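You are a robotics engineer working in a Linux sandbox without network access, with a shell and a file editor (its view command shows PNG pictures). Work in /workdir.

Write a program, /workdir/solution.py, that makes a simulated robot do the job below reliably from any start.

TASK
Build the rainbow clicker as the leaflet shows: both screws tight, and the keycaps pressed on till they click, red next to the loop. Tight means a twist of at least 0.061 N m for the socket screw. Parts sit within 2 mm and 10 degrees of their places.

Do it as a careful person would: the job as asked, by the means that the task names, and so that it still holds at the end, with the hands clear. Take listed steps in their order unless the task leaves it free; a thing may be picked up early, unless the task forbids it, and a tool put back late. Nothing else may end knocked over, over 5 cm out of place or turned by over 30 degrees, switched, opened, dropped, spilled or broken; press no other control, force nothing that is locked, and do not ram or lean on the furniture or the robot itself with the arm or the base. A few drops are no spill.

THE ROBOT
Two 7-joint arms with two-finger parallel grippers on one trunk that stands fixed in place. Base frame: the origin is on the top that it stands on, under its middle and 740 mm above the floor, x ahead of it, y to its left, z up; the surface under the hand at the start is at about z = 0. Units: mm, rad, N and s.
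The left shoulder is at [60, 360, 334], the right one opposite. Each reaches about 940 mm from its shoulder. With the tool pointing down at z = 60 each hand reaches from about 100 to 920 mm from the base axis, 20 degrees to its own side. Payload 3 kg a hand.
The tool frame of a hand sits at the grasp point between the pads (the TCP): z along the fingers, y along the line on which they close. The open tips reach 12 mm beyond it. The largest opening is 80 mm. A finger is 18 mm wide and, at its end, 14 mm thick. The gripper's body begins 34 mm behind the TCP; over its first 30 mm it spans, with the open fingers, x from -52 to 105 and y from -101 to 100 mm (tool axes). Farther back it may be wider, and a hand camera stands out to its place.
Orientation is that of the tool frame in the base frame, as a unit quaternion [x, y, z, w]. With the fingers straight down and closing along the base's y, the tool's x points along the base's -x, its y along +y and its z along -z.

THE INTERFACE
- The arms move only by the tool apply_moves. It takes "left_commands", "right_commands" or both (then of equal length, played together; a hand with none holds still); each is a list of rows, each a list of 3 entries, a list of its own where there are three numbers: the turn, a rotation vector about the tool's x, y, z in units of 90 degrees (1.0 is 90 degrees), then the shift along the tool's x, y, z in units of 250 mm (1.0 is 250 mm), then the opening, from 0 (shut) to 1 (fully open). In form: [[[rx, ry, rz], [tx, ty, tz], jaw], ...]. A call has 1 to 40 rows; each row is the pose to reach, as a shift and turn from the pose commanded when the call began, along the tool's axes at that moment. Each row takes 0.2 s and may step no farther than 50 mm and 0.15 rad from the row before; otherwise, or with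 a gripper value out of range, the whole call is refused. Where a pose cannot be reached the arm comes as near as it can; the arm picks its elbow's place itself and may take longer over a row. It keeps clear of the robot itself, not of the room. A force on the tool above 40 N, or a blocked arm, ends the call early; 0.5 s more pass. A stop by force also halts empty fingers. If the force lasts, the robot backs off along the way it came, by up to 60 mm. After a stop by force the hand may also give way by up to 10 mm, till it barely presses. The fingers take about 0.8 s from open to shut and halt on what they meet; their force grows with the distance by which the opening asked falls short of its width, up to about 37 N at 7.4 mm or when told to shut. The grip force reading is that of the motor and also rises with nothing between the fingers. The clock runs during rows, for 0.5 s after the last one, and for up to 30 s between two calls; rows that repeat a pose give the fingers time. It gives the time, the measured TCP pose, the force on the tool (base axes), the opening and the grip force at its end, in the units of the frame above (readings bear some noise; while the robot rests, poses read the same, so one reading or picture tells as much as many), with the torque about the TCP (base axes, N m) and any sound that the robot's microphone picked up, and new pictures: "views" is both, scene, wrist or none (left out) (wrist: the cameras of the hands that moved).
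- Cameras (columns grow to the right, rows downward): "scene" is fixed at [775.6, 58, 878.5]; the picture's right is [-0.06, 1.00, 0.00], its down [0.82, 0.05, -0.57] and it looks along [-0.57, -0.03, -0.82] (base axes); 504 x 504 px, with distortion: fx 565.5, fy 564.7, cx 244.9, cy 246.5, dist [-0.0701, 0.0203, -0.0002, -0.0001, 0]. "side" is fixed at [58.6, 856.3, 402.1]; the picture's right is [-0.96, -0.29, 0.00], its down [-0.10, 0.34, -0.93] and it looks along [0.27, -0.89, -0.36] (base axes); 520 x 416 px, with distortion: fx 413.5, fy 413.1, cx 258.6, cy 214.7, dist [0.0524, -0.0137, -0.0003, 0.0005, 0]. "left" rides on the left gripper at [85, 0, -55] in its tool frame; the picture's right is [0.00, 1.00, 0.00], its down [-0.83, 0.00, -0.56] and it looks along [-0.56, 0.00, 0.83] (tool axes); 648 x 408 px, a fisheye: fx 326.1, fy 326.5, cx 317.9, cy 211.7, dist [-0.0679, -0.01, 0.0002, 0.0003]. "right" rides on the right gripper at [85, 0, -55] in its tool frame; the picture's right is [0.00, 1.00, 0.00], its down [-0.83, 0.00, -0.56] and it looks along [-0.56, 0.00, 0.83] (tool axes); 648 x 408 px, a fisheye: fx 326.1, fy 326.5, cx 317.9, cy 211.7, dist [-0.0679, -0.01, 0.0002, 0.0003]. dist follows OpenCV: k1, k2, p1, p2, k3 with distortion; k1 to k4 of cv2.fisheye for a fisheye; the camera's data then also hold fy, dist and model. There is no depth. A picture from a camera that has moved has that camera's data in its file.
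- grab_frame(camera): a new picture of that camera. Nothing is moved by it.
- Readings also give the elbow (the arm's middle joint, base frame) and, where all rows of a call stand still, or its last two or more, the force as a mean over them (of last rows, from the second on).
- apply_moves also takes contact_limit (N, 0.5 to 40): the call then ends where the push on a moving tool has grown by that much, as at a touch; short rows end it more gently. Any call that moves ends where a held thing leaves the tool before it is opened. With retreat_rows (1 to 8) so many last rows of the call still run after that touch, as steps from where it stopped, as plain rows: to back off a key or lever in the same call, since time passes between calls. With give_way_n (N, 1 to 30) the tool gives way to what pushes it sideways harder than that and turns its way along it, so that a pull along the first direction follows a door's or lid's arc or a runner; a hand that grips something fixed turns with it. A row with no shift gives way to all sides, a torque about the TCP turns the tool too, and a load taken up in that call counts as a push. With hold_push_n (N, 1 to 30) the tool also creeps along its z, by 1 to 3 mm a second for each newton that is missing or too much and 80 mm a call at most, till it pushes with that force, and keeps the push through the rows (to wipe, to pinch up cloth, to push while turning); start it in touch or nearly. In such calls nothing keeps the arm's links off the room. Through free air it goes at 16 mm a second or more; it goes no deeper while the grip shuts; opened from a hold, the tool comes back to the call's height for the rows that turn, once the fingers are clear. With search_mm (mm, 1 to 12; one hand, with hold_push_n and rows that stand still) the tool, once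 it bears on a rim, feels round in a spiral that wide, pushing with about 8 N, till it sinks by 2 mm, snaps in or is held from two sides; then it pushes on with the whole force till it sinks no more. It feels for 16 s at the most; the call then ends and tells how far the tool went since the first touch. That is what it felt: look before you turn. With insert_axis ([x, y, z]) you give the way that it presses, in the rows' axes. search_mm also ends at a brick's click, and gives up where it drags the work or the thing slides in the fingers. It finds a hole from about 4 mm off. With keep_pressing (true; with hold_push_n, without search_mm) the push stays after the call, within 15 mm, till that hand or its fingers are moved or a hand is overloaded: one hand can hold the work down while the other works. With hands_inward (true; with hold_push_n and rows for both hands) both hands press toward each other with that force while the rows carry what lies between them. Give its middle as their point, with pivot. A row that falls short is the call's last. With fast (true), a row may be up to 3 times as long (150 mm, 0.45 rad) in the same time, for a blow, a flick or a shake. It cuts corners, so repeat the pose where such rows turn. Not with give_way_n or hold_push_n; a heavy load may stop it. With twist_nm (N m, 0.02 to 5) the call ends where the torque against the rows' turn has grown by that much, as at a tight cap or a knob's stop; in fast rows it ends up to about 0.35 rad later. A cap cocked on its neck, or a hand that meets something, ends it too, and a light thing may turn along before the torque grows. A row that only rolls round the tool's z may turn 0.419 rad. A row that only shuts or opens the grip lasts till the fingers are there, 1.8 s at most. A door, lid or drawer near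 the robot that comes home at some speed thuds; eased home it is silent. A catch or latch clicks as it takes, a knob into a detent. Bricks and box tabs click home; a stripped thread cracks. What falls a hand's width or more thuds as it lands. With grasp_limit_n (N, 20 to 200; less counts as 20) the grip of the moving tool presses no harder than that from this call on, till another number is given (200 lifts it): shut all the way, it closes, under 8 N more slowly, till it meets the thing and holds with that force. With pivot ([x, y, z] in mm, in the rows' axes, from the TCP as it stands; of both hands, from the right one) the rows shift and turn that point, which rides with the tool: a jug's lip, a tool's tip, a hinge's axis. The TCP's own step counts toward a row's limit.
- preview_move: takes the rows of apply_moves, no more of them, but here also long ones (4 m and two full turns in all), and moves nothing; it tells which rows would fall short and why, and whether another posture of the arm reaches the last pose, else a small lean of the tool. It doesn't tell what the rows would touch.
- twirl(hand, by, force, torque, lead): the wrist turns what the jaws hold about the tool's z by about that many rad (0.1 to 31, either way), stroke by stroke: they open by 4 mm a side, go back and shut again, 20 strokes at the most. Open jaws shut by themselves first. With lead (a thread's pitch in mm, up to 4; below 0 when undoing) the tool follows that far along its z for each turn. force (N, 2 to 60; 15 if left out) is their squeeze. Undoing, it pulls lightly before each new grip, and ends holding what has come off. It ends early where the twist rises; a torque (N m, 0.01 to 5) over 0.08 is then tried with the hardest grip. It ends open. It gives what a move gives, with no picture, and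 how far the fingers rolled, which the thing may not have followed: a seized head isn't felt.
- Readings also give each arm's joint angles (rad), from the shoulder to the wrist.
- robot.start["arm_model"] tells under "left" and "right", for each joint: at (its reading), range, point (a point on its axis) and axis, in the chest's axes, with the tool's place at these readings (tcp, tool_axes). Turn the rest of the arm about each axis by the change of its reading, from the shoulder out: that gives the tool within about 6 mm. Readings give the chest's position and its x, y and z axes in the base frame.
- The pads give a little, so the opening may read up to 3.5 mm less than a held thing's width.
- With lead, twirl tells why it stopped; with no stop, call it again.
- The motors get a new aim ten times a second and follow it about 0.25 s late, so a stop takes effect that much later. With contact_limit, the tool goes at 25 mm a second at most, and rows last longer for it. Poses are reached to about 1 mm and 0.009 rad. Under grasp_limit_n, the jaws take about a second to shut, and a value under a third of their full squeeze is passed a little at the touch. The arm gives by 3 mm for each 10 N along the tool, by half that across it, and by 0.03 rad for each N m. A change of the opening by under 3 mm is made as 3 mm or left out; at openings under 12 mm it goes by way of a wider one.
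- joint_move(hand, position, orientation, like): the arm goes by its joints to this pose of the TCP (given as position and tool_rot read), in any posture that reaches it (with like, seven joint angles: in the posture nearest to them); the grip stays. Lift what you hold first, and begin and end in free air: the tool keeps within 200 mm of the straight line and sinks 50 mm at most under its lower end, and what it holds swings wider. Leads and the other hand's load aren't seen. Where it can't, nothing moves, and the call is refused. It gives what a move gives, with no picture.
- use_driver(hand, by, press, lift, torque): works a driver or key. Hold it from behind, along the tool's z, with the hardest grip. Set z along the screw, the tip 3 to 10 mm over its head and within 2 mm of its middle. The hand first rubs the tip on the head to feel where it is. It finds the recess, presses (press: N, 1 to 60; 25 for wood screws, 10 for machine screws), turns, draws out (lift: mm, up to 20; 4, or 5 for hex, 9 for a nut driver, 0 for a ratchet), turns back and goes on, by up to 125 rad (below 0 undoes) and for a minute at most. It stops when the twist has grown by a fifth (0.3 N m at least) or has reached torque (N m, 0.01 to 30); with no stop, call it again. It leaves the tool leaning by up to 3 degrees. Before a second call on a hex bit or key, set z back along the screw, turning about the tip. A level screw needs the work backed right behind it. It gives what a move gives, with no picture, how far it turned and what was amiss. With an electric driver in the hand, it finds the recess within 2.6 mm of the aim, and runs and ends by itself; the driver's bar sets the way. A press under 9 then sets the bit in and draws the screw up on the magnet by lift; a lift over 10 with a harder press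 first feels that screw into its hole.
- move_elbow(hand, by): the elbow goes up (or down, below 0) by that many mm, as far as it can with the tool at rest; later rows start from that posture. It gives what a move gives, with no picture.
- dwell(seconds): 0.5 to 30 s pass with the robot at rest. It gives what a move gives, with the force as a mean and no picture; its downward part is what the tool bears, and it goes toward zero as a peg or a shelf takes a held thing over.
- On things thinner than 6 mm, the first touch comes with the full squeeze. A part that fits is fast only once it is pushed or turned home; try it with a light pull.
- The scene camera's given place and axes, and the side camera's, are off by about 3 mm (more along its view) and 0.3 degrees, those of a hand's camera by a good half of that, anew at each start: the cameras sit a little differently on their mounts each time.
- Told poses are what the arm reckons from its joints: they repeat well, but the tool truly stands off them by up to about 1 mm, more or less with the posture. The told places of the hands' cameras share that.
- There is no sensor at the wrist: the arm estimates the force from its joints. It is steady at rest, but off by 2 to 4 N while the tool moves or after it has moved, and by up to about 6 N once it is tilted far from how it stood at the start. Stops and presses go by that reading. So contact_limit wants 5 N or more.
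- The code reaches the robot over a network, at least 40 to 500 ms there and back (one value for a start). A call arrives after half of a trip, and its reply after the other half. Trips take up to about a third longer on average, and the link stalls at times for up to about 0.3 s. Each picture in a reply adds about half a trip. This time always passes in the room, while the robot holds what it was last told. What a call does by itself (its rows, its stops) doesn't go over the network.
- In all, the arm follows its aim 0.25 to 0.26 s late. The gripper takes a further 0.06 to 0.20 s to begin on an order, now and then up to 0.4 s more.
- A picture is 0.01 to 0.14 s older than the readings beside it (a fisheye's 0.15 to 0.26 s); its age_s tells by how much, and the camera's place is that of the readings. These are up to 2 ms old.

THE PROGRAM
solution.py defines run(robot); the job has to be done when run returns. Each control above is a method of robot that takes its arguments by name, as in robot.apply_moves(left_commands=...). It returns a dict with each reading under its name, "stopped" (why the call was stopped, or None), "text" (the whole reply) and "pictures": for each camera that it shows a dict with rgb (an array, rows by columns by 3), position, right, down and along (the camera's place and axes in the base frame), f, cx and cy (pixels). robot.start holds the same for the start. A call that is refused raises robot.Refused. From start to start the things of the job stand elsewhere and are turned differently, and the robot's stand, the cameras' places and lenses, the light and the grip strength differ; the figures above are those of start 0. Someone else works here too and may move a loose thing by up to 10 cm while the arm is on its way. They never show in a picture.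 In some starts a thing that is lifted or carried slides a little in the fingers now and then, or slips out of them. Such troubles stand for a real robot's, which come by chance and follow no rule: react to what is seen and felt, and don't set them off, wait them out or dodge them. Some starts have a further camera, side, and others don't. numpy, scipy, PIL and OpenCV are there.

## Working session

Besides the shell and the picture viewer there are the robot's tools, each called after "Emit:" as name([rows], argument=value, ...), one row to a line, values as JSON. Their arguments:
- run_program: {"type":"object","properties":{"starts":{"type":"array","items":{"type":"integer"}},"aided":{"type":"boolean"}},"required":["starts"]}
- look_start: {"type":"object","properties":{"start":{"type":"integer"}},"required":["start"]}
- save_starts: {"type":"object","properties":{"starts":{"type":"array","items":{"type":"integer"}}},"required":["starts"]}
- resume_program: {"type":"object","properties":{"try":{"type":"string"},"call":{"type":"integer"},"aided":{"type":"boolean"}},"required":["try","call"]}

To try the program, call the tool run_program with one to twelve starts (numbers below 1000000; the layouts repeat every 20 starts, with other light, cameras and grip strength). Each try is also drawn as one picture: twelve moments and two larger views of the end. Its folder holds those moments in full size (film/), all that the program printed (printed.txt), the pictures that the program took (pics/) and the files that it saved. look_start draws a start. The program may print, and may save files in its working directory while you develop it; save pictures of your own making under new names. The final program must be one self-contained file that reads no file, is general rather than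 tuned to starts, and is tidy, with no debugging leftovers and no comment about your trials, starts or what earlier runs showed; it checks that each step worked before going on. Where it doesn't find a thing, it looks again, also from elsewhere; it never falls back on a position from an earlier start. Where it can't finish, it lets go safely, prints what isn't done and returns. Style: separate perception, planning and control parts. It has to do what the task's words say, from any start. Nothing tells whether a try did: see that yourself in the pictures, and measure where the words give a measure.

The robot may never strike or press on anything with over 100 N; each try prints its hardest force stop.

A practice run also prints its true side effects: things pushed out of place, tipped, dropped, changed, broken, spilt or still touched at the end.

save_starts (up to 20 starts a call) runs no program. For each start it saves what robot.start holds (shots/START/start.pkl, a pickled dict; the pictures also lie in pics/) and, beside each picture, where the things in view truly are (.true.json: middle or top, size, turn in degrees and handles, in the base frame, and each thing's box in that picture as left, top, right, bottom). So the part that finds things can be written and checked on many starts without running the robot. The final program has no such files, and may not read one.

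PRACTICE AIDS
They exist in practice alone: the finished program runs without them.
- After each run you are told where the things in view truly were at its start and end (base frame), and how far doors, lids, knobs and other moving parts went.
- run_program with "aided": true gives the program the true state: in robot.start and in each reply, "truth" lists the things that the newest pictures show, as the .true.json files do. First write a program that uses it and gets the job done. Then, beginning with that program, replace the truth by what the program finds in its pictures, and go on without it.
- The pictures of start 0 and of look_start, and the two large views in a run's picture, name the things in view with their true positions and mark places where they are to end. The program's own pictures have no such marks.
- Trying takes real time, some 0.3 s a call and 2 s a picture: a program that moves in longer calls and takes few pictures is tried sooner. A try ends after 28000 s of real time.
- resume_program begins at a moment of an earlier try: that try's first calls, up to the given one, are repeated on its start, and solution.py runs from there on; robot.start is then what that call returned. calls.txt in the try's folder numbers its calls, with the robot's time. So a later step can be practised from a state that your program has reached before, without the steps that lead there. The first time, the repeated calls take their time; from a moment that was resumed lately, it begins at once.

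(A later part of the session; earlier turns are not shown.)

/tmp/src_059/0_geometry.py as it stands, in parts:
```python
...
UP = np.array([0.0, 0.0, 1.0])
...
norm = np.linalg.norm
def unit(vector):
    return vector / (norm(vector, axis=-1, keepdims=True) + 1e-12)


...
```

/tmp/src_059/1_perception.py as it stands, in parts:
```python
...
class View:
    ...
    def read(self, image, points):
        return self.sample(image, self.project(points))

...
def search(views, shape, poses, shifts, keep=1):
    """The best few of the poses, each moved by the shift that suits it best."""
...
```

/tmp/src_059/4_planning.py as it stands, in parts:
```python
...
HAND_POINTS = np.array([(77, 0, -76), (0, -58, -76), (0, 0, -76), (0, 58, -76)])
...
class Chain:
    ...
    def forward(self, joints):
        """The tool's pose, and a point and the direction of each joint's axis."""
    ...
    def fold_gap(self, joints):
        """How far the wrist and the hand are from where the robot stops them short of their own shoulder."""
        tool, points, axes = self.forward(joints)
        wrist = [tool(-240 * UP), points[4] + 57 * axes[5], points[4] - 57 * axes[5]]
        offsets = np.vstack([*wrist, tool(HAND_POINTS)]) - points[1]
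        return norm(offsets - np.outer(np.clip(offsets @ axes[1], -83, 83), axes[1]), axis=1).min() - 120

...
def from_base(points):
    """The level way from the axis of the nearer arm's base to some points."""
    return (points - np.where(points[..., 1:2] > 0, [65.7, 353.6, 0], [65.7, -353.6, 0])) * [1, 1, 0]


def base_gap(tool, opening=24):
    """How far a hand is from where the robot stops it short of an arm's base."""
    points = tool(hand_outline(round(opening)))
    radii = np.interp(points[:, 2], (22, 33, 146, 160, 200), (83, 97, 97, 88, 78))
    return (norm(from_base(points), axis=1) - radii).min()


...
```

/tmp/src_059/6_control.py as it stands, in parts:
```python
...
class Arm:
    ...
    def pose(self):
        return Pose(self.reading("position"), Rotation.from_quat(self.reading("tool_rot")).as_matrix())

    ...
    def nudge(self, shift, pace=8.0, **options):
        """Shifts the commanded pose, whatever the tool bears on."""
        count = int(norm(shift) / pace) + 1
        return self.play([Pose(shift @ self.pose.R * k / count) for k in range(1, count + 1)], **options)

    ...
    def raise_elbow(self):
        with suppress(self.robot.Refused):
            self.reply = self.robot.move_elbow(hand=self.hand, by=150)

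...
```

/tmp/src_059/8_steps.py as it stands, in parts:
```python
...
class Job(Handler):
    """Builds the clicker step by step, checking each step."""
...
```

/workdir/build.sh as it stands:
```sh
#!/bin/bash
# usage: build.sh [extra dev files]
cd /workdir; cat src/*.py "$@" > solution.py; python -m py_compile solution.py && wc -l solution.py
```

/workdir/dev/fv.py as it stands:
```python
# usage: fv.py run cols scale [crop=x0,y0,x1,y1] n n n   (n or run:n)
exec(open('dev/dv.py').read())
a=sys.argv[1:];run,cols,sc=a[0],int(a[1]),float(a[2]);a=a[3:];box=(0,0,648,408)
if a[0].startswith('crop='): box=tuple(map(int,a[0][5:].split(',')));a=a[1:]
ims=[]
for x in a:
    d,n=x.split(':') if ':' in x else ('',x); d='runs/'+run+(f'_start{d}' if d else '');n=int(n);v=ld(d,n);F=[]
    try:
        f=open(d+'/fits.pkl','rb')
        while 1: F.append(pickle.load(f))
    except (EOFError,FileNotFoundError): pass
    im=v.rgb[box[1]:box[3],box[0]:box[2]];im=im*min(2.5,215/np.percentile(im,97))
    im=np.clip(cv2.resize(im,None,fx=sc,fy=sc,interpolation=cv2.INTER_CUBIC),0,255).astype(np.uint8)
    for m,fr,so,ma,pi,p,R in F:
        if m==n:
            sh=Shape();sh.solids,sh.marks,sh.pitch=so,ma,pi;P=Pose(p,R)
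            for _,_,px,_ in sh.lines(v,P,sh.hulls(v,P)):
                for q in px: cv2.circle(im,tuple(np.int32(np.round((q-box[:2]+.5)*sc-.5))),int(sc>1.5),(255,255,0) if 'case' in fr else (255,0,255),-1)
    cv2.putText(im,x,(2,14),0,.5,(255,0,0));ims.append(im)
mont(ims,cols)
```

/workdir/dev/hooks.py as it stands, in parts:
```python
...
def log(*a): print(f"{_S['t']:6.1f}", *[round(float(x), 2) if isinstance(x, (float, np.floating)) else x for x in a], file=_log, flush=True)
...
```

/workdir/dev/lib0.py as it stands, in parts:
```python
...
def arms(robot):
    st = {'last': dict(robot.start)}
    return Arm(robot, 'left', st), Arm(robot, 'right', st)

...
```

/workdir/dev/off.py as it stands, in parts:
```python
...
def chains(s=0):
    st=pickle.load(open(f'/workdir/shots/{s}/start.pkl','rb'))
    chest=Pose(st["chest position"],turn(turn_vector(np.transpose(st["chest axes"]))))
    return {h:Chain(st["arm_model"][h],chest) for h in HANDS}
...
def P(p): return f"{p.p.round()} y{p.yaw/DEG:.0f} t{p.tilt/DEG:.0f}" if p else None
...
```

```bash
cd /workdir && awk '$2>255 && $2<275' runs/059_start298/calls.txt; cat dev/rs.py; cat src/5_handling.py
```

```text
159 255.1 s preview_move
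160 257.1 s apply_moves
161 257.8 s apply_moves
162 258.7 s apply_moves
163 260.7 s apply_moves
164 261.5 s apply_moves
165 262.3 s apply_moves
166 263.1 s apply_moves
167 263.8 s apply_moves
168 265.0 s apply_moves
169 266.2 s apply_moves
170 266.3 s preview_move
171 267.8 s apply_moves
172 268.6 s apply_moves
173 269.4 s apply_moves
174 269.5 s preview_move
175 270.4 s apply_moves
176 271.2 s apply_moves
177 272.0 s apply_moves
178 272.2 s preview_move
179 273.0 s apply_moves
180 273.8 s apply_moves
181 274.6 s apply_moves
182 274.8 s preview_move
# usage: rs.py try step [end]  -> builds solution.py for resuming, prints the call number
import sys,pickle,os
d='/workdir/runs/'+sys.argv[1];raw=open(f'{d}/s{sys.argv[2]}.pkl','rb').read();t=pickle.loads(raw)['t']
open('/tmp/resume.py','w').write(f'RESUME=({raw!r},{sys.argv[3] if len(sys.argv)>3 else None})\n')
os.system('/workdir/build.sh dev/hooks.py /tmp/resume.py '+' '.join(sys.argv[4:]))
L=[l.split() for l in open(d+'/calls.txt') if l[0].isdigit()]
print(t,[l for l in L if abs(float(l[1])-t)<.3])
# ======================================================================================
# Planning: looks, grasps and where to put things
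# ======================================================================================

RELEASE_TILTS = np.array([0, 15, -15, 30, -29, 44]) * DEG
GRASP_TILTS = np.r_[RELEASE_TILTS, np.array([48, 52, 57, 60]) * DEG]
MAT_GYRATION, MOST_DRIFT = 170.0, 42.0


def stroke_angle(sixths):
    """The turn that takes a screw on by so many sixths of a turn, with the play of the key in its socket."""
    return (60 * sixths + 9) * DEG


def spins(kind):
    """The turns about its own axis under which a part stays the same."""
    return [Pose(R=leaning(angle)) for angle in np.linspace(0, 2 * np.pi, kind.faces or 18, endpoint=False)]


def closing_lines(part, wanted=None):
    """Directions along which the fingers can close on a part, each with a cost and the point to close on."""
    kind, pose, axis = part.kind, part.pose, part.pose.R[:, 2]
    if kind.faces or (wanted is None and abs(axis[2]) > 0.9):
        across = [(pose @ spin).R[:, 1] for spin in spins(kind)]
    else:
        across = np.outer((1, -1), unit(cross(axis, UP if wanted is None else cross(axis, wanted))))
    return [(0, line, pose(kind.waist)) for line in across] + [(30, sign * axis, part.place) for sign in (1, -1)]


def squeezed(kind, held):
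    """A part's pose in the hand once the fingers have centred it and turned it square to them."""
    sideways = np.array([0.0, 1.0, 0.0])
    _, line, point = max(closing_lines(Part(kind, held), sideways), key=lambda entry: entry[1] @ sideways)
    return Pose(point * [1, 0, 1], turn(swing(line, sideways))) @ held.shifted(-point)


def landing(kind, tilt):
    """The cost of letting go of a part at a tilt, with the work that then remains, and the tilt it will rest at."""
    rest = kind.rests[np.searchsorted(kind.brinks, tilt / DEG)]
    fall, regrasps = abs(tilt / DEG - rest), sum(ramp(tilt / DEG, brink - 11, brink + 3) for brink in kind.brinks)
    return (1 if kind.faces else 0.4) * (fall + 2 * max(fall - 25, 0) + 120 * regrasps), rest


def release_costs(kind, axis):
    """For each tilt of the hand, the cost of letting go of a part whose axis lies so in it."""
    return np.array([landing(kind, np.arccos(np.clip(axis @ (np.sin(tilt), 0, -np.cos(tilt)), -1, 1)))[0]
                     for tilt in RELEASE_TILTS])


def stances(part, skews=(0,)):
    """Tool poses that have a part between the pads, each with the cost of taking it so and laying it down."""
    for cost, line, point in closing_lines(part):
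        slope, yaw = np.arcsin(np.clip(line[2], -1, 1)), np.arctan2(-line[0], line[1])
        rolls = np.unique(np.round(np.clip(slope, -0.4, 0.4) * np.array([0, 0.5, 1]), 1))
        for skew, roll, tilt in lattice(skews, rolls, GRASP_TILTS):
            askew = np.hypot(skew, slope - roll)
            if askew < 0.85:
                axes = turn(UP * (yaw + skew)) @ turn([roll, 0, 0]) @ tool_axes(0, tilt)
                on_pad = np.array([-11.5 * tilt, 0, FINGERTIP]) - 10 * np.array([-np.sin(tilt), 0, np.cos(tilt)])
                tool = Pose(point - axes @ on_pad, axes)
                gripped = squeezed(part.kind, tool.inverse @ part.pose).R[:, 2]
                yield (cost + 60 * askew + 100 * max(0, askew - 0.5) + 6 * abs(tilt) + 150 * max(0, tilt - 45 * DEG)
                       + release_costs(part.kind, gripped).min()), tool


def overhang(part, tool):
    """How far a part's middle, or its waist if that is nearer, lies off the firm middle of the pads."""
    offsets = tool.inverse(part.pose([part.kind.middle, part.kind.waist])) - UP * (FINGERTIP - 9)
    return max(0.0, np.abs(offsets[:, [0, 2]]).max(1).min() - 5.5)


class Handling:
    """Works out the options for seeing, taking and putting down parts."""

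    def __init__(self, planner):
        self.planner, self.world = planner, planner.world
        self.failures, self.handicaps = [], dict.fromkeys(HANDS, 0)

    def doubt(self, tool):
        """The extra cost of a tool pose that has been tried before and did not finish its step."""
        return 30 * sum(norm(tool.p - tried.p) < 10 and (tool.R * tried.R).sum() > 2.85 for tried in self.failures)

    def looks(self, point, earlier=(), but=(), tilts=(15, 30, 45, 0, 60, -15)):
        """Options for seeing a point from close by, and from another side than the earlier views."""
        obstacles = self.world.obstacles(but)
        floors = [box.moved(Pose(UP * LITTER)) for box in self.world.floors]
        room, body = Boxes(floors + self.world.obstacles()), hand_body(80)
        obstacles = [box for box in obstacles if box.distance(point) > 3]
        found = []
        for yaw, tilt, far, aside in lattice(np.arange(0, 360, 30), tilts, [1, 1.4, 2], [0, -45, 45]):
            axes = tool_axes(yaw * DEG, tilt * DEG)
            sight = axes @ np.array([-65, aside, 110]) * far
            pose = Pose(point - sight - axes @ CAMERA_PLACE, axes)
            apart = min([norm(swing(unit(sight), unit(point - view.camera.p))) for view in earlier], default=1)
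            slant = norm(swing(unit(sight), -UP))
            cost = 40 * (far - 1) + 90 * ramp(apart, 0.85, 0.2) + 50 * ramp(slant, 0.6, 1.2) + 5 * slant
            if pose.p[0] > -40 and base_gap(pose, 80) > 4 and room.gap(body, pose, 12) >= 12:
                found.append((cost + 60 * ramp(pose.p[0], 60, -30) + self.doubt(pose), pose))
        eyes = np.reshape([pose(CAMERA_PLACE) for _, pose in found], (-1, 3))
        return [Option(cost + 100 * blind, hand, [pose], 80.0) for hand in HANDS
                for (cost, pose), blind in zip(found, self.world.hidden(point, eyes, obstacles))]

    def overviews(self, hand, yaw, tilt):
        """Options for seeing the case and the top plate together."""
        loads = [(part.kind, part.held) for part in self.world.parts if part.held]
        room, body = self.planner.room(hand, litter=LITTER * len(loads)), hand_body(80, *sum(loads, ()))
        for aside, far, along in lattice([0, -0.3, 0.3], [180, 220, 270], [0, -60, 60]):
            axes = tool_axes(yaw + aside, tilt)
            pose = Pose(self.world.kit([along, 45, 16]) - axes @ (CAMERA_PLACE + far * unit([-1.0, 0, 2])), axes)
            if room.gap(body, pose) > 15:
                yield Option(30 * abs(aside) + 0.2 * far + 0.1 * abs(along), hand, [pose], 80.0)

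    def touches(self, point, hands, opening, quarters=range(4)):
        """Options for setting the fingertips down on a point; at even quarter turns they close across the clicker."""
        for hand, quarter in itertools.product(hands, quarters):
            tool = Pose(point + UP * FINGERTIP, tool_axes(self.world.case.yaw + quarter * np.pi / 2))
            yield Option(10 * (quarter % 2), hand, [tool.shifted(UP * 25), tool], opening)

    @staticmethod
    def hover(part, grasp, opening):
        """The pose from which a hand comes down to a grasp, aslant where an arm's base is in the way; or None."""
        back, top = unit(UP - grasp.R[:, 1] * grasp.R[2, 1]), part.pose(part.kind.corners)[:, 2].max()
        for slant in (0, 15, 30):
            above = grasp.shifted(back * (top + 26 - grasp.p[2]) - slant * grasp.R[:, 2])
            if all(base_gap(pose, opening) > 2 for pose in [grasp, *between(grasp, above, reach=6)]):
                return above
        return None

    def approach(self, part, tool, room, rise=0.0):
        """A way down to a grasp, which may be raised by up to `rise`: cost, poses and opening, or None."""
        across = tool.inverse(part.pose(part.kind.bulk))[:, 1]
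        span, shut = 2 * np.abs(across).max(), np.ptp(across)
        back = unit(UP - tool.R[:, 1] * tool.R[2, 1])
        least = 0.7 if rise else -0.5
        for play, cost in ((12, 0), (6, 12)):
            if span + play > 80:
                continue
            bodies = [hand_body(round(opening)) for opening in np.linspace(span + play, shut, 3)]
            risen = 0.0
            while risen <= rise:
                grasp = tool.shifted(back * risen)
                gap = min(room.gap(body, grasp, 4) for body in bodies)
                if gap >= least:
                    above = self.hover(part, grasp, span + play)
                    if above and all(room.gap(bodies[0], pose, 1) > 0.5 for pose in between(grasp, above, reach=6)):
                        return cost + 1.5 * risen + 2 * (4 - gap) + self.doubt(grasp), [above, grasp], span + play
                    break
                risen += np.clip(least + 0.05 - gap, 0.3, 3)
        return None

    def final_grasps(self, part, fees):
        """Options for taking a part in a hold in which it is built in. `fees` has the cost of each hand and hold."""
        room = Boxes(self.world.floors + self.world.obstacles([part]))
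        for hold in part.kind.holds:
            tools = [part.pose @ spin @ hold.inverse for spin in spins(part.kind)]
            if not part.kind.faces:
                tools = [min(tools, key=lambda tool: tool.R[2, 2])]
            for cost, *way in filter(None, (self.approach(part, tool, room) for tool in tools)):
                yield from (Option(cost + fees[hand, hold] - min(fees.values()), hand, *way)
                            for hand in HANDS if (hand, hold) in fees)

    def interim_grasps(self, part):
        """Options for taking a part in order to lay it down where it is easier to get, the likeliest first.

        Where there is little room, the part lies toward the pads' edges, or one finger rakes it in.
        """
        spikes, size = part.kind.boxes(part.pose)[:part.kind.spikes], part.kind.width
        room = Boxes(self.world.floors + self.world.obstacles([part]) + spikes)
        floor, rim = self.world.floor(part.place), max(8.5, 5.5 + size / 4)
        shifts = lattice(rim * np.array([0, -0.4, 0.4, -0.7, 0.7, -1, 1]), [0, -14, 14, -24, 24], [0])
        extras = 300 / size * (shifts[:, 0] / rim) ** 2 + 2 * np.abs(shifts[:, 1])
        skews = np.r_[np.arange(-45, 46, 15) * DEG, wrap(self.world.kit.yaw - part.pose.yaw, np.pi / 2)]
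        trials = [(cost + extra, tool.shifted(tool.levelled().R @ shift))
                  for cost, tool in stances(part, skews) for shift, extra in zip(shifts, extras)]
        for cost, tool in sorted(trials, key=lambda trial: trial[0] + self.doubt(trial[1])):
            raked = tool(tool.inverse(part.place) * [1, 0, 1])
            likely = overhang(part, tool) < 0.45 * size and self.world.floor(raked) == floor and base_gap(tool) > 0
            way = likely and self.approach(part, tool, room, rise=14 if spikes else 11)
            if not way or overhang(part, way[1][1]) > 0.45 * size:
                continue
            extra, poses, opening = way
            taken = Part(part.kind, None, held=squeezed(part.kind, poses[1].inverse @ part.pose))
            for hand in HANDS:
                if next(self.planner.postures(hand, poses), None) is not None:
                    fee = min(self.least_cost(self.homings(hand, taken, 0)), 250) if part.kind is DRIVER else 0
                    yield Option(100 + cost + extra + 12 * overhang(part, poses[1]) + fee, hand, poses, opening)

    def shoves(self, place):
        """Options for pushing the mat by its near edge, so that a place on it comes away from an arm's base.

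        A push beside the middle also turns the mat. Neither it nor the holder may drift far.
        """
        kit, room = self.world.kit, Boxes(self.world.floors + self.world.obstacles())
        levers = np.array([kit.inverse(place)[0], 0, HOLDER_PLACE[0]])
        for along, quarter in itertools.product(range(-180, 181, 20), range(4)):
            gain, *drifts = (MAT_GYRATION ** 2 + along * levers) / (MAT_GYRATION ** 2 + along ** 2)
            way = min(24, (MOST_DRIFT - self.world.drift) / max(drifts))
            start = kit([along, MAT[0][1] - (20, 14)[quarter % 2], FINGERTIP + 2 - MAT_THICKNESS])
            tool = Pose(start, tool_axes(kit.yaw + quarter * np.pi / 2))
            poses = [tool.shifted(UP * 35), tool, tool.shifted((7 + way) * kit.R[:, 1])]
            if gain * way > 6 and all(room.gap(hand_body(1), pose, 2) > 1.5 for pose in between(*poses[:2], reach=10)):
                yield from (Option(self.doubt(tool) - 40 * gain, hand, poses, 1.0) for hand in HANDS)

    def least_cost(self, options):
        """The cost, with that of the arm's posture, of the best option that can be reached."""
        least = np.inf
        for option in sorted(options, key=lambda option: option.cost):
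            if option.cost < least - 5:
                strains = map(self.planner.chains[option.hand].strain, self.planner.postures(option.hand, option.poses))
                least = min(least, option.cost + min(strains, default=np.inf))
        return least

    def fees(self, kind, tasks):
        """What a part's task costs, for each hand and hold that can do it. A slanted hold is less firm."""
        fees = {(hand, hold): self.least_cost(tasks(hand, Part(kind, None, held=hold))) + self.handicaps[hand]
                + 250 * abs(hold.tilt - kind.holds[0].tilt) for hand in HANDS for hold in kind.holds}
        return {way: fee for way, fee in fees.items() if fee < np.inf}

    def clearings(self, part, count=10):
        """Level free places to lay a part down, each with a cost."""
        places = lattice(np.arange(150, 480, 15), np.arange(-360, 361, 15), [0])
        places[:, 2] = self.world.floor(places)
        radius = norm(part.kind.corners - part.kind.middle, axis=1).max()
        room = Boxes(self.world.obstacles([part])).distances(places + 8 * UP).min(1) - radius
        level = np.ptp(self.world.floor(places[:, None] + ring(min(radius, 40) + 16, 0)), axis=1) < 0.1
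        costs = norm((places - [350, 0, 0]) * [0.07, 0.02, 0], axis=1) + 0.4 * np.maximum(0, 45 - room)
        costs += 25 * self.world.beyond_mat(places, 90)
        costs[~level | (room < 10)] = np.inf
        for _ in range(count):
            best = costs.argmin()
            if costs[best] < np.inf:
                yield costs[best], places[best]
                costs[norm(places - places[best], axis=1) < 60] = np.inf

    def releases(self, hand, part, opening, fees):
        """Options for laying a held part down so that a hand can then take it in its final hold."""
        kind, room = part.kind, self.planner.room(hand)
        body, empty = hand_body(opening + 10, kind, part.held), hand_body(opening + 10)
        costs = release_costs(kind, part.held.R[:, 2]) + 6 * np.abs(RELEASE_TILTS)
        for (cost, place), yaw in itertools.product(self.clearings(part), np.arange(0, 360, 30) * DEG):
            onward = {}
            for index in np.argsort(costs)[:3]:
                axes = tool_axes(yaw, RELEASE_TILTS[index]) @ part.held.R
                pose = kind.standing(kind.posed(place, axes), place[2] + 0.7)
                tool = pose @ part.held.inverse
                drop = max(0.0, 1.0 - room.gap(empty, tool, 1))
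                poses = [tool.shifted(UP * (drop + 30)), tool.shifted(UP * drop)]
                if drop < 10 and min(room.gap(body, step, 1) for step in between(*poses, reach=10)) > 0.3:
                    rest = landing(kind, pose.tilt)[1]
                    if rest not in onward:
                        onward[rest] = self.regrasp_cost(kind, pose, rest, place[2], fees)
                    yield Option(cost + costs[index] + 2 * drop + onward[rest] + self.doubt(poses[1]), hand, poses)

    def regrasp_cost(self, kind, pose, rest, floor, fees):
        """What the next grasp will cost once a part let go in this pose has come to rest at a tilt."""
        heading = np.arctan2(pose.R[1, 2], pose.R[0, 2])
        axes = leaning(heading, rest * DEG)
        if rest % 180 == 0:
            axes = turn(swing(pose.R[:, 2], axes[:, 2])) @ pose.R
        part = Part(kind, kind.standing(kind.posed(pose(kind.middle), axes), floor))
        if rest == kind.rests[0]:
            return min(self.least_cost(self.final_grasps(part, fees)), 200)
        room, tools = Boxes(self.world.floors + self.world.obstacles()), list(stances(part))
        least = min(cost for cost, _ in tools)
        ways = [(cost - least, self.approach(part, tool, room, rise=9)) for cost, tool in tools if cost < least + 35]
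        options = [Option(2 * extra, hand, *way[1:]) for extra, way in ways if way for hand in HANDS]
        return min(self.least_cost(options), 200)

    def placings(self, seat, hover, hand, part, fuss=0):
        """Options for bringing a held part to a seat from that high above it; turned round, it costs `fuss` more."""
        loose = [other for kind in [part.kind, *STOCK] for other in self.world.loose(kind)]
        room, body = self.planner.room(hand, [part, *loose]), hand_body(round(part.kind.width + 8))
        for spin in spins(part.kind):
            tool = self.world.case @ seat @ spin @ part.held.inverse
            poses = [tool.shifted(UP * hover), tool]
            gap = min(room.gap(body, pose, 3) for pose in between(*poses, reach=8))
            crosswise = abs(tool.R[:, 1] @ self.world.case.R[:, 0]) * (part.kind.faces == 4)
            if gap > -0.6:
                yield Option(25 * crosswise - 3 * gap + fuss * (spin.yaw != 0) + self.doubt(tool), hand, poses)

    def homings(self, hand, part, fuss=100):
        """Options for putting the held plate or screwdriver back."""
        home, hover = self.world.kit @ Pose(PLATE_REST), 30
        if part.kind is DRIVER:
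            home, hover = self.world.holder, HOLDER_HEIGHT + 26
        return self.placings(self.world.case.inverse @ home, hover, hand, part, fuss)

    def strokes(self, socket, hand, driver):
        """Options for turning a screw: down into its socket, then round clockwise as far as the wrist allows."""
        room, body = self.planner.room(hand, self.world.loose(DRIVER)), hand_body(round(DRIVER.width))
        tip = self.world.case(socket)
        for yaw, steps in lattice(np.arange(0, 360, 15) * DEG, [4, 3, 2, 1]):
            angles = np.linspace(0, stroke_angle(steps), int(steps) + 1)
            poses = [Pose(tip, leaning(yaw - angle)) @ driver.held.inverse for angle in angles]
            if all(base_gap(pose) > 2 and room.gap(body, pose) > 15 for pose in self.planner.onward(poses)):
                yield Option(130 / steps + self.doubt(poses[0]), hand, [poses[0].shifted(UP * 26)] + poses)
```

```bash
cd /workdir && cat > /tmp/x.py <<'E'
def run(robot):
    np.set_printoptions(precision=2, suppress=True)
    job = Job(robot); arm = job.arms['left']
    print(arm.pose.p, arm.joints)
    print('up', arm.nudge(UP*40, pace=10), arm.pose.p, arm.joints)
    arm.raise_elbow(); print('elbow', arm.pose.p, arm.joints, arm.reply['text'][:200])
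    print('up', arm.nudge(UP*40, pace=10), arm.pose.p, arm.joints)
    print('out', arm.nudge(40*unit(from_base(arm.pose.p))), arm.pose.p, arm.joints)
    print('up', arm.nudge(UP*80, pace=10), arm.pose.p, arm.joints)
E
./build.sh /tmp/x.py
```

```text
2920 solution.py
```

Emit:
resume_program(try="059_start298", call=171)

```text
start 298: the program ran to its end; ended at 273 s after 5 calls; force stops 0; side effects: clicker switch1 is still touched; picture: runs/060_start298/film.png
truly, at the start (base frame, mm): key switch middle [289.0, 251.0, 7.0], turned -68.0 degrees; key switch middle [39.0, 129.0, 7.0], turned -16.0 degrees; key switch middle [168.0, 110.0, 15.0], turned -67.0 degrees; key switch middle [386.0, 69.0, 15.0], turned 62.0 degrees; key switch middle [415.0, -133.0, 15.0], turned 135.0 degrees; key switch middle [135.0, 275.0, 7.0], turned 56.0 degrees; top plate middle [334.0, -53.0, 17.0], turned -83.0 degrees; keycap middle [332.0, -255.0, 12.0], turned -73.0 degrees; keycap middle [224.0, -303.0, 12.0], turned -57.0 degrees; keycap middle [327.0, -210.0, 12.0], turned -80.0 degrees; keycap middle [197.0, -233.0, 9.0], turned -83.0 degrees; keycap middle [337.0, -299.0, 12.0], turned -66.0 degrees; keycap middle [277.0, -261.0, 12.0], turned -94.0 degrees; socket screw middle [394.0, 150.0, 9.0], turned -59.0 degrees; socket screw middle [319.0, 102.0, 9.0], turned -163.0 degrees; hex screwdriver middle [406.0, -281.0, 58.0], turned -83.0 degrees
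truly, at the end (base frame, mm): key switch middle [318.0, 200.0, 67.0], turned -60.0 degrees; key switch middle [58.0, 69.0, 7.0], turned -17.0 degrees; key switch middle [240.0, -25.0, 26.0], turned -84.0 degrees; key switch middle [237.0, 1.0, 26.0], turned 7.0 degrees; key switch middle [415.0, -133.0, 15.0], turned 135.0 degrees; key switch middle [135.0, 275.0, 7.0], turned 56.0 degrees; top plate middle [334.0, -53.0, 17.0], turned -83.0 degrees; keycap middle [332.0, -255.0, 12.0], turned -73.0 degrees; keycap middle [224.0, -303.0, 12.0], turned -57.0 degrees; keycap middle [327.0, -210.0, 12.0], turned -80.0 degrees; keycap middle [197.0, -233.0, 9.0], turned -83.0 degrees; keycap middle [337.0, -300.0, 12.0], turned -66.0 degrees; keycap middle [277.0, -261.0, 12.0], turned -94.0 degrees; socket screw middle [394.0, 150.0, 9.0], turned -59.0 degrees; socket screw middle [319.0, 102.0, 9.0], turned -163.0 degrees; yellow t-shirt middle [381.0, 392.0, 31.0], its own corners (two of the hem, then the upper outer ends) [[395.0, 328.0, -1.0], [385.0, 376.0, -1.0], [476.0, 437.0, -2.0], [315.0, 330.0, -2.0]], the middle of its top edge [385.0, 472.0, -1.0], 19% lying open
[284.2 220.5  65.2] [-0.18  0.02  0.52  2.99 -1.48  0.15 -0.82]
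up None [284.3 220.7  65.3] [-0.18  0.02  0.52  2.99 -1.48  0.15 -0.82]
elbow [284.3 220.7  65.3] [-0.18  0.02  0.52  2.99 -1.48  0.15 -0.82] time_s: 269.4
left_position: [284.3, 220.7, 65.3]
left_tool_rot: [0.962, 0.255, 0.093, -0.025]
left_contact_force: [-0.1, -0.7, -1.6]
left_torque: [0.11, -0.01, -0.04]
left_grip_width: 12.8
left_finge
up None [284.3 220.7  65.3] [-0.18  0.02  0.52  2.99 -1.48  0.15 -0.82]
out None [318.2 199.9  64.9] [-0.17  0.09  0.54  2.9  -1.34  0.2  -0.93]
up stopped in row 3 (left hand): the arm was blocked (arm near the robot's body); the commanded pose is now the measured one [318.1 200.   78. ] [-0.18  0.    0.58  2.95 -1.12  0.17 -1.12]
```

```bash
cd /workdir && cat > /tmp/a.py <<'E'
exec(open('/workdir/dev/off.py').read())
ch=chains(0)['left']
for q in ([-0.18,0.02,0.52,2.99,-1.48,0.15,-0.82],[-0.17,0.09,0.54,2.9,-1.34,0.2,-0.93],[-0.18,0.,0.58,2.95,-1.12,0.17,-1.12],[-0.28,0.17,0.48,2.9,-2.03,0.21,-0.57]):
    q=np.array(q);t,pts,ax=ch.forward(q);print(P(t),ch.fold_gap(q),base_gap(t))
    wrist=[t(-240*UP),pts[4]+57*ax[5],pts[4]-57*ax[5]]
    off=np.vstack([*wrist,t(HAND_POINTS)])-pts[1]
    print((norm(off-np.outer(np.clip(off@ax[1],-83,83),ax[1]),axis=1)-120).round(), pts.round().tolist())
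E
python /tmp/a.py
```

```text
[281. 220.  64.] y29 t169 33.51120913123634 61.51328142633233
[ 70. 133.  34. 198. 136. 163. 198.] [[60.0, 360.0, 334.0], [60.0, 360.0, 334.0], [66.0, 361.0, 650.0], [144.0, 334.0, 648.0], [268.0, 286.0, 279.0], [268.0, 286.0, 279.0], [265.0, 211.0, 163.0]]
[317. 201.  64.] y30 t169 55.618782346134736 101.68072652972899
[110. 160.  56. 230. 163. 194. 232.] [[60.0, 360.0, 334.0], [60.0, 360.0, 334.0], [88.0, 365.0, 649.0], [165.0, 335.0, 642.0], [293.0, 267.0, 277.0], [293.0, 267.0, 277.0], [301.0, 191.0, 162.0]]
[319. 200.  78.] y30 t169 37.51625477527392 103.34012553411898
[108. 142.  38. 224. 154. 186. 225.] [[60.0, 360.0, 334.0], [60.0, 360.0, 334.0], [60.0, 360.0, 650.0], [136.0, 328.0, 650.0], [278.0, 268.0, 289.0], [278.0, 268.0, 289.0], [302.0, 191.0, 176.0]]
[290. 252.  41.] y21 t168 56.187288454739814 56.86708172021886
[ 56. 151.  80. 212. 159. 173. 197.] [[60.0, 360.0, 334.0], [60.0, 360.0, 334.0], [111.0, 375.0, 645.0], [191.0, 358.0, 633.0], [300.0, 307.0, 259.0], [300.0, 307.0, 259.0], [271.0, 245.0, 139.0]]
```

View /workdir/runs/060_start298/film.png

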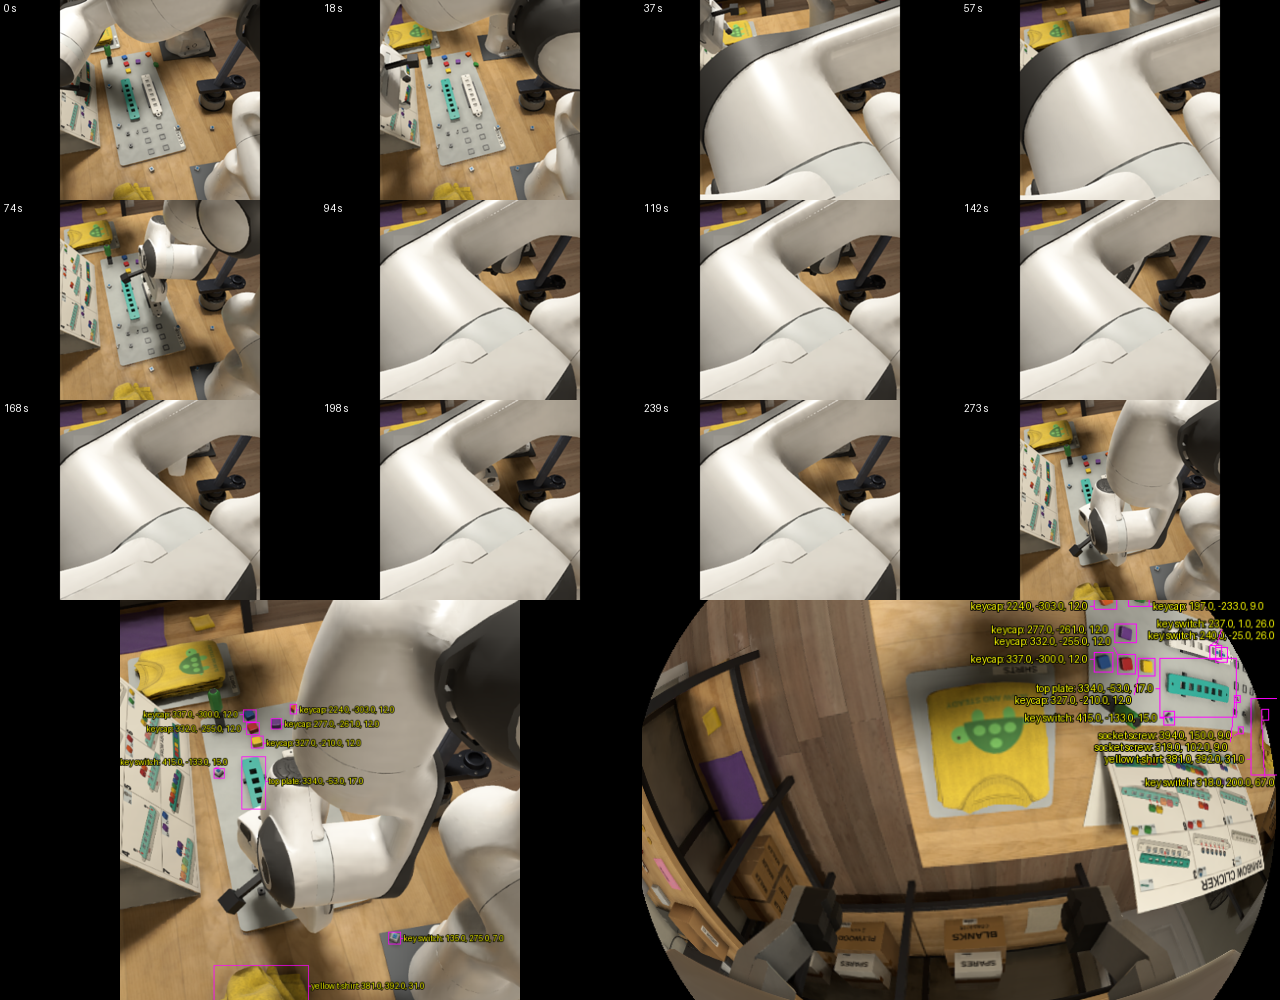

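```bash
cd /workdir && cat > /tmp/a.py <<'E'
exec(open('/workdir/dev/off.py').read())
import re
C=chains(0);R=[]
for f in glob.glob('runs/*/log.txt'):
    for l in open(f):
        m=re.search(r'  take (.*) (left|right) c.*\[([^\[]*)\] cpu',l)
        if m:
            q=np.array(m[3].split(),float)
            if len(q)==7: R.append((f,m[1],m[2],q))
print(len(R));out=[]
for f,w,h,q in R:
    ch=C[h];t,pts,ax=ch.forward(q)
    off=np.vstack([pts[4]-57*ax[5],pts[4]-97*ax[5],pts[4]+97*ax[5]])-pts[1]
    g=(norm(off-np.outer(np.clip(off@ax[1],-83,83),ax[1]),axis=1)-120)
    out.append((g[1],g[0],g[2],f,w,h,q))
out.sort(key=lambda o:o[0])
for o in out[:25]: print(np.round(o[:3]),*o[3:])
print()
out.sort(key=lambda o:o[2])
for o in out[:8]: print(np.round(o[:3]),*o[3:])
E
python /tmp/a.py; grep -n "screw_lean\|STEP [89] \|STEP 1[01] \|straighten" runs/059_start279/log.txt | head -20 | cut -c1-200
```

```text
9458
[-15.  12. 147.] runs/037_start22/log.txt touch the case right [-0.4 -1.2  1.8  2.9  1.7  1.1  1.4]
[-11.  13. 144.] runs/030_start18/log.txt take the screwdriver right [-1.  -0.9  1.4  2.9  1.3  1.   1.8]
[-11.  14. 146.] runs/027_start18/log.txt touch the case right [-0.2 -1.3  1.8  2.9  1.8  1.2  1.5]
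[ -8.  19. 155.] runs/028_start13/log.txt bring the switch to its place right [-0.8 -0.3  2.   2.9  1.1  0.3  1.7]
[ -7.  22. 161.] runs/037_start36/log.txt take the red keycap right [-1.3 -0.5  2.1  2.9  1.5  0.4 -2.4]
[  4.  28. 157.] runs/023_start6/log.txt see the screwdriver right [-0.8 -0.3  2.1  2.9  0.9  0.8 -0.1]
[  8.  35. 167.] runs/020_start3/log.txt see the switch left [ 0.5  0.4  0.9  2.9 -0.9  1.   0.3]
[  8.  35. 167.] runs/028_start17/log.txt bring the switch to its place left [-0.2  0.2  0.9  2.9 -0.9  0.2 -3.1]
[  9.  39. 176.] runs/028_start13/log.txt see the switch left [-0.5  1.2  1.5  2.8 -1.3  1.4 -2.6]
[ 10.  23. 135.] runs/030_start1/log.txt see the switch left [-0.8  0.3  1.4  2.9 -0.8  0.6 -2.8]
[ 11.  41. 181.] runs/037_start37/log.txt bring the switch to its place left [-0.6  0.6  1.3  2.8 -1.3  0.6 -2.8]
[ 11.  43. 184.] runs/039_start43/log.txt bring the switch to its place right [-0.7 -0.6  1.9  2.8  1.4  0.6  1.3]
[ 11.  43. 185.] runs/023_start1/log.txt get at the switch left [-0.6  0.2  0.7  2.9 -1.3  0.4 -0.2]
[ 11.  31. 149.] runs/059_start275/log.txt lay the blue keycap down right [-1.8 -0.2  2.5  3.   1.8  0.2  0.5]
[ 12.  42. 174.] runs/023_start1/log.txt get at the switch left [-0.4  0.2  0.4  3.  -1.6  0.1 -0.2]
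[ 12.  44. 185.] runs/039_start52/log.txt bring the switch to its place left [-0.4  0.6  1.2  2.8 -1.4  0.6 -2.7]
[ 12.  44. 185.] runs/023_start1/log.txt get at the switch left [-0.6  0.2  0.7  2.9 -1.4  0.4 -0.3]
[ 12.  44. 185.] runs/023_start1/log.txt get at the switch left [-0.6  0.2  0.7  2.9 -1.4  0.4 -0.2]
[ 13.  44. 185.] runs/058_start9/log.txt reseat the case left [-0.7  0.5  1.2  2.8 -1.3  0.5 -2.9]
[ 15.  29. 141.] runs/039_start55/log.txt see the switch left [-0.5  0.1  1.2  2.9 -0.7  0.5 -3.3]
[ 15.  29. 141.] runs/027_start10/log.txt see the screw left [-0.9  0.1  1.2  2.9 -0.7  0.5 -3.2]
[ 15.  47. 182.] runs/037_start33/log.txt take the switch left [-0.4  0.2  0.3  3.  -1.6  0.1 -0.2]
[ 15.  47. 188.] runs/028_start9/log.txt take the red keycap right [-1.  -0.6  2.   2.8  1.5  0.5  1. ]
[ 15.  47. 188.] runs/037_start39/log.txt take the yellow keycap right [-0.9 -0.6  2.   2.8  1.5  0.5 -1.9]
[ 15.  46. 184.] runs/058_start9/log.txt bring the switch to its place left [-0.5  0.5  1.2  2.8 -1.2  0.5 -2.9]

[147. 110. -15.] runs/030_start12/log.txt bring the switch to its place left [-0.2 -1.2  1.8  2.9  1.7  1.2  1.7]
[162. 124.  -9.] runs/043_start52/log.txt touch the case left [-0.7 -0.4  2.1  2.9  1.3  0.3  1.8]
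[162. 124.  -9.] runs/039_start52/log.txt touch the case left [-0.8 -0.3  2.1  2.9  1.3  0.3  1.8]
[162. 124.  -9.] runs/042_start52/log.txt touch the case left [-0.8 -0.3  2.1  2.9  1.3  0.3  1.8]
[162. 124.  -9.] runs/030_start1/log.txt lay the switch down left [-1.5 -0.4  2.1  2.9  1.4  0.3  0.9]
[141. 105.  -4.] runs/020_start3/log.txt bring the switch to its place right [-0.3  0.1  0.8  3.  -0.7  0.1 -3.6]
[141. 105.  -4.] runs/023_start3/log.txt bring the switch to its place right [-0.3  0.1  0.8  3.  -0.7  0.1 -3.6]
[159. 122.  -2.] runs/059_start273/log.txt bring the switch to its place right [ 2.7 -0.2 -2.1  2.9 -1.   0.2 -3.2]
107: 476.0 STEP 8 fit_screw -94.0 real 594
134: 586.4     screw_lean [65] None TRUE [-6.7 -0.9  1.8] y-89.0 t75
136: 593.5     screw_lean [66] None TRUE [-6.7 -0.9  1.8] y-89.0 t75
138: 597.1     screw_lean [67] None TRUE [-6.7 -0.9  1.8] y-89.0 t75
140: 602.3     screw_lean [68] [-5.95  2.95  0.  ] TRUE [-6.7 -0.9  1.8] y-89.0 t75
144: 609.3     screw_lean [69, 70] [-4.75 -2.05 -0.  ] TRUE [-6.4 -0.2  1.8] y-89.0 t75
145: 620.9   take straighten the screw right c-53 [243.43 113.18  47.08] y-94.2 t180.0 [ 0.5  0.5  0.7  2.3 -0.6  0.5  0.2] cpu0.1
150: 638.6     screw_lean [71, 72] [-4.32  0.44 -0.  ] TRUE [1.3 0.1 2.8] y-85.0 t80
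152: 643.4   take straighten the screw right c-60 [243.71 112.93  47.08] y85.5 t180.0 [ 1.   0.4  0.2  2.4 -0.2  0.4 -3.3] cpu0.0
157: 662.3     screw_lean [73, 74] [ 0.16 -0.22 -0.  ] TRUE [ 6.2 -0.9  1.8] y-94.0 t89
158: 662.3 STEP 9 fit_screw 94.0 real 801
184: 767.6     screw_lean [85] [-0.46  1.25 -0.  ] TRUE [-0.1  0.7 -0.2] y31.0 t0
188: 776.7     screw_lean [86, 87] [-0.47  1.88 -0.  ] TRUE [ 0.3  0.4 -0.2] y31.0 t0
189: 776.7 STEP 10 tighten -94.0 real 936
248: 995.4     screw_lean [96, 97] [ 6.   -1.26 -0.  ] TRUE [11.7 -1.4  2.8] y-63.0 t80
251:1012.7   take straighten the screw right c-60 [245.3  114.37  47.08] y-95.3 t180.0 [ 0.5  0.5  0.7  2.3 -0.6  0.5  0.2] cpu0.2
256:1031.8     screw_lean [98, 99] [ 1.61 -0.5  -0.  ] TRUE [ 6.6 -1.4  1.8] y-84.0 t86
309:1204.2     screw_lean [108, 109] [ 1.23 -6.04 -0.  ] TRUE [ 6.5 -3.4  2.8] y-29.0 t80
311:1220.9   take straighten the screw right c-48 [242.47 112.42  47.08] y175.9 t180.0 [ 0.4  0.5  0.7  2.3 -0.7  0.5  1.8] cpu0.2
316:1249.9     screw_lean [110, 111] [ 3.55 -1.42 -0.  ] TRUE [ 8.  -1.3  2.8] y-63.0 t80
```

```bash
cd /workdir && sed -n 107,135p runs/059_start279/log.txt | cut -c1-200; sed -n 158,186p runs/059_start279/log.txt | cut -c1-200; python dev/fv.py 059 4 2 crop=240,120,400,280 279:65 279:66 279:67 279:68 279:69 279:70 279:71 279:72 279:73 279:74 279:86 279:87
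```

```text
 476.0 STEP 8 fit_screw -94.0 real 594
 479.5   take see the screw right c2 [434.56  18.25  51.02] y150.0 t165.0 [-1.5 -0.8  2.2  2.1  1.2  1.   0.5] cpu0.1
 480.4    elbow [-1.48 -0.81  2.2   2.11  1.18  1.    0.47] [-1.94 -0.55  2.7   2.15  0.79  0.71  0.67]
 490.2   take see the screw right c5 [433.18  25.03  58.07] y30.0 t180.0 [-1.7 -0.6  2.5  2.2  0.7  0.5 -3.3] cpu0.2
 501.0    change True 10s
 503.0   take see the screw right c7 [379.03  79.18  58.07] y60.0 t180.0 [ 0.7  0.5  0.2  2.2 -0.2  0.4 -3.1] cpu0.7
 503.8   fit screw [56, 57, 58] [425.19  77.12   1.34] y-26.7 t80.0 s0.47 True TRUE [ 0.4 -0.4 -0.8] y96.0 t80
 503.8 SETBACK found no way to take the screw v58
 512.0   take get at the screw right c121 [440.9   69.22  11.62] y153.3 t180.0 [ 1.5  0.7 -0.6  2.   0.8  0.6  0.8] cpu0.0
 512.8     pick v59 d [ 0.52  0.64 -0.  ] [-2.3  0.   0.4] ag0.39 es0.63 TRUE [ 1.  -0.4 -0.8] y96.0 t80
 517.8     press 2.5 went 0.5 to 4.13 [-1.9  0.2  4.1] 19.8
 519.8     grip 7.0 [-1.3  1.1  1.3] 30.0
 524.9   take lay the screw down right c12 [393.86   8.31  19.87] y120.0 t180.0 [ 1.7  0.6 -0.8  2.3  0.9  0.5  1.3] cpu1.2
 528.4     press 4 went 3.3 to 12.23 [-1.7  2.7  0.7] 7.0
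 531.9     grip 0.0 [-2.5  1.3  0. ] 22.7
 533.7   take see the screw right c1 [418.67  -1.83  59.29] y150.0 t165.0 [ 1.4  0.5 -0.6  2.2  0.9  0.8  0.6] cpu0.1
 539.5   take see the screw right c5 [394.79 -34.02  66.34] y30.0 t180.0 [ 0.9  0.3 -0.1  2.5  0.1  0.3 -3. ] cpu0.1
 542.7   take see the screw right c14 [340.64   9.77  66.34] y-60.0 t180.0 [ 1.4  0.3 -0.4  2.5  0.4  0.4 -1.4] cpu0.1
 543.6   fit screw [60, 61, 62] [384.52  23.62   9.34] y-59.3 t80.0 s0.44 True TRUE [ 0.3 -0.5 -0.8] y64.0 t80
 556.1   take take the screw left c6 [392.57  10.06  22.58] y-59.3 t150.0 [ 0.4  0.6  0.4  2.  -0.4  1.1 -3.1] cpu0.1
 557.7     pick v63 d [-0.09 -1.03 -0.  ] [-2.5 -0.   0.4] ag0.35 es0.28 TRUE [ 0.9 -0.3 -0.8] y64.0 t80
 563.5     press 2.5 went 0.6 to 15.13 [-0.5  3.1  3.3] 20.0
 565.4     grip 7.0 [0.8 2.2 0.3] 29.4
 576.8   take bring the screw to its place left c-9 [253.98 114.37  48.83] y-175.1 t130.1 [0.6 0.3 0.1 2.5 0.6 1.1 0.2] cpu0.3
 578.5     fit_hold v64 d [-0.17 -0.   -0.03] [ 0. -0. -0.] ag0.25 es0.50 TRUE [-0.7  0.2  0.3] y-10.0 t1
 578.5     fit_case v64 [-0.22 -0.48  0.25] ag0.62 es0.95
 583.1     press 5.74 went 5.7 to 37.83 [0.3 2.7 1.3] 7.0
 586.4     screw_lean [65] None TRUE [-6.7 -0.9  1.8] y-89.0 t75
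 592.6   take see the screw left c25 [279.84 141.13  94.97] y-60.0 t165.0 [ 0.5 -0.   0.3  2.8 -0.1  0.6 -3.3] cpu0.6
 662.3 STEP 9 fit_screw 94.0 real 801
 672.4   take see the screw left c2 [440.56 174.25  59.02] y150.0 t165.0 [-0.1  0.4  0.5  2.4 -0.3  0.7  0.2] cpu0.1
 677.4   take see the screw left c3 [424.   212.68  66.07] y60.0 t180.0 [-0.3  0.2  0.6  2.7 -0.5  0.3 -1.3] cpu0.1
 680.1   take see the screw left c9 [414.   185.    66.07] y-0.0 t180.0 [-0.5  0.3  0.8  2.7 -0.7  0.3 -2.2] cpu0.1
 681.2   fit screw [75, 76, 77] [440.42 231.64  -0.78] y-148.1 t35.3 s0.39 False TRUE [0.5 0.3 0.9] y14.0 t38
 685.5   take see the screw left c41 [389.   210.    66.07] y90.0 t180.0 [-0.2  0.2  0.5  2.8 -0.4  0.2 -0.8] cpu0.1
 686.4   fit screw [75, 76, 77, 78] [441.06 231.21  -0.04] y-145.1 t34.4 s0.40 False TRUE [0.1 0.1 0.1] y14.0 t38
 686.4 SETBACK found no way to take the screw v78
 691.2   take get at the screw left c116 [433.98 227.21  19.62] y29.5 t180.0 [-0.4  0.4  0.6  2.6 -0.8  0.3 -1.7] cpu0.0
 692.1     pick v79 d [ 0.04 -0.22 -0.  ] [-0.5  0.   0.8] ag0.49 es0.80 TRUE [-0.1  0.4  0.1] y14.0 t38
 696.2     grip 7.2 [0.5 2.  0.2] 30.2
 702.7   take lay the screw down left c25 [390.     7.26  22.79] y90.0 t150.0 [ 0.5  0.6  0.5  2.1 -0.6  1.1 -0.2] cpu1.3
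 706.2     press 4 went 4.1 to 14.83 [0.  2.4 2.7] 7.2
 709.7     grip 0.0 [0.5 1.  0.3] 21.8
 711.4   take see the screw left c2 [328.55  -1.18  51.3 ] y60.0 t150.0 [ 0.5  0.5  0.5  2.3 -0.9  1.  -0.3] cpu0.1
 715.0   take see the screw left c3 [372.61  25.14  68.67] y-30.0 t180.0 [-0.2  0.5  0.9  2.5 -0.9  0.5 -2.2] cpu0.1
 724.2   take see the screw left c21 [392.47  19.54  71.97] y-120.0 t165.0 [ 1.6  0.4 -0.7  2.4  0.1  0.5  1.9] cpu0.3
 725.1   fit screw [80, 81, 82] [388.02  25.02   9.34] y-102.5 t80.0 s0.49 True TRUE [ 0.8  0.1 -0.8] y159.0 t80
 733.3   take take the screw left c9 [384.6    9.63  22.58] y-102.5 t150.0 [ 0.7  0.5  0.2  2.2 -0.6  0.9 -3.5] cpu0.1
 734.3     pick v83 d [ 1.43 -0.18 -0.  ] [-1.7  0.   0.3] ag0.53 es0.95 TRUE [ 1.   1.5 -0.8] y159.0 t80
 742.7     press 2.5 went 0.3 to 15.03 [-0.1  2.1  0.9] 20.4
 744.6     grip 7.0 [-0.2  2.   0.8] 29.8
 756.8   take bring the screw to its place left c-9 [238.2  -76.91  48.28] y165.6 t129.8 [ 1.1  0.6 -0.1  2.   0.6  1.3  0.3] cpu0.2
 758.5     fit_hold v84 d [ 0.36 -0.03 -0.21] [ 0.  0. -0.] ag0.59 es0.50 TRUE [ 0.4 -0.1  0.3] y31.0 t2
 758.5     fit_case v84 [0.19 0.1  0.01] ag0.58 es0.89
 763.8     press 5.41 went 5.2 to 37.63 [1.7 3.2 1.1] 7.0
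 767.6     screw_lean [85] [-0.46  1.25 -0.  ] TRUE [-0.1  0.7 -0.2] y31.0 t0
 769.4   take see the screw left c2 [273.89 -29.74  70.39] y180.0 t150.0 [ 1.1  0.4 -0.2  2.3  0.6  0.9  0.4] cpu0.1
 775.8   take see the screw left c3 [229.07 -54.74  87.76] y-90.0 t180.0 [ 0.8  0.2  0.3  2.6 -0.2  0.4 -3.4] cpu0.1
```

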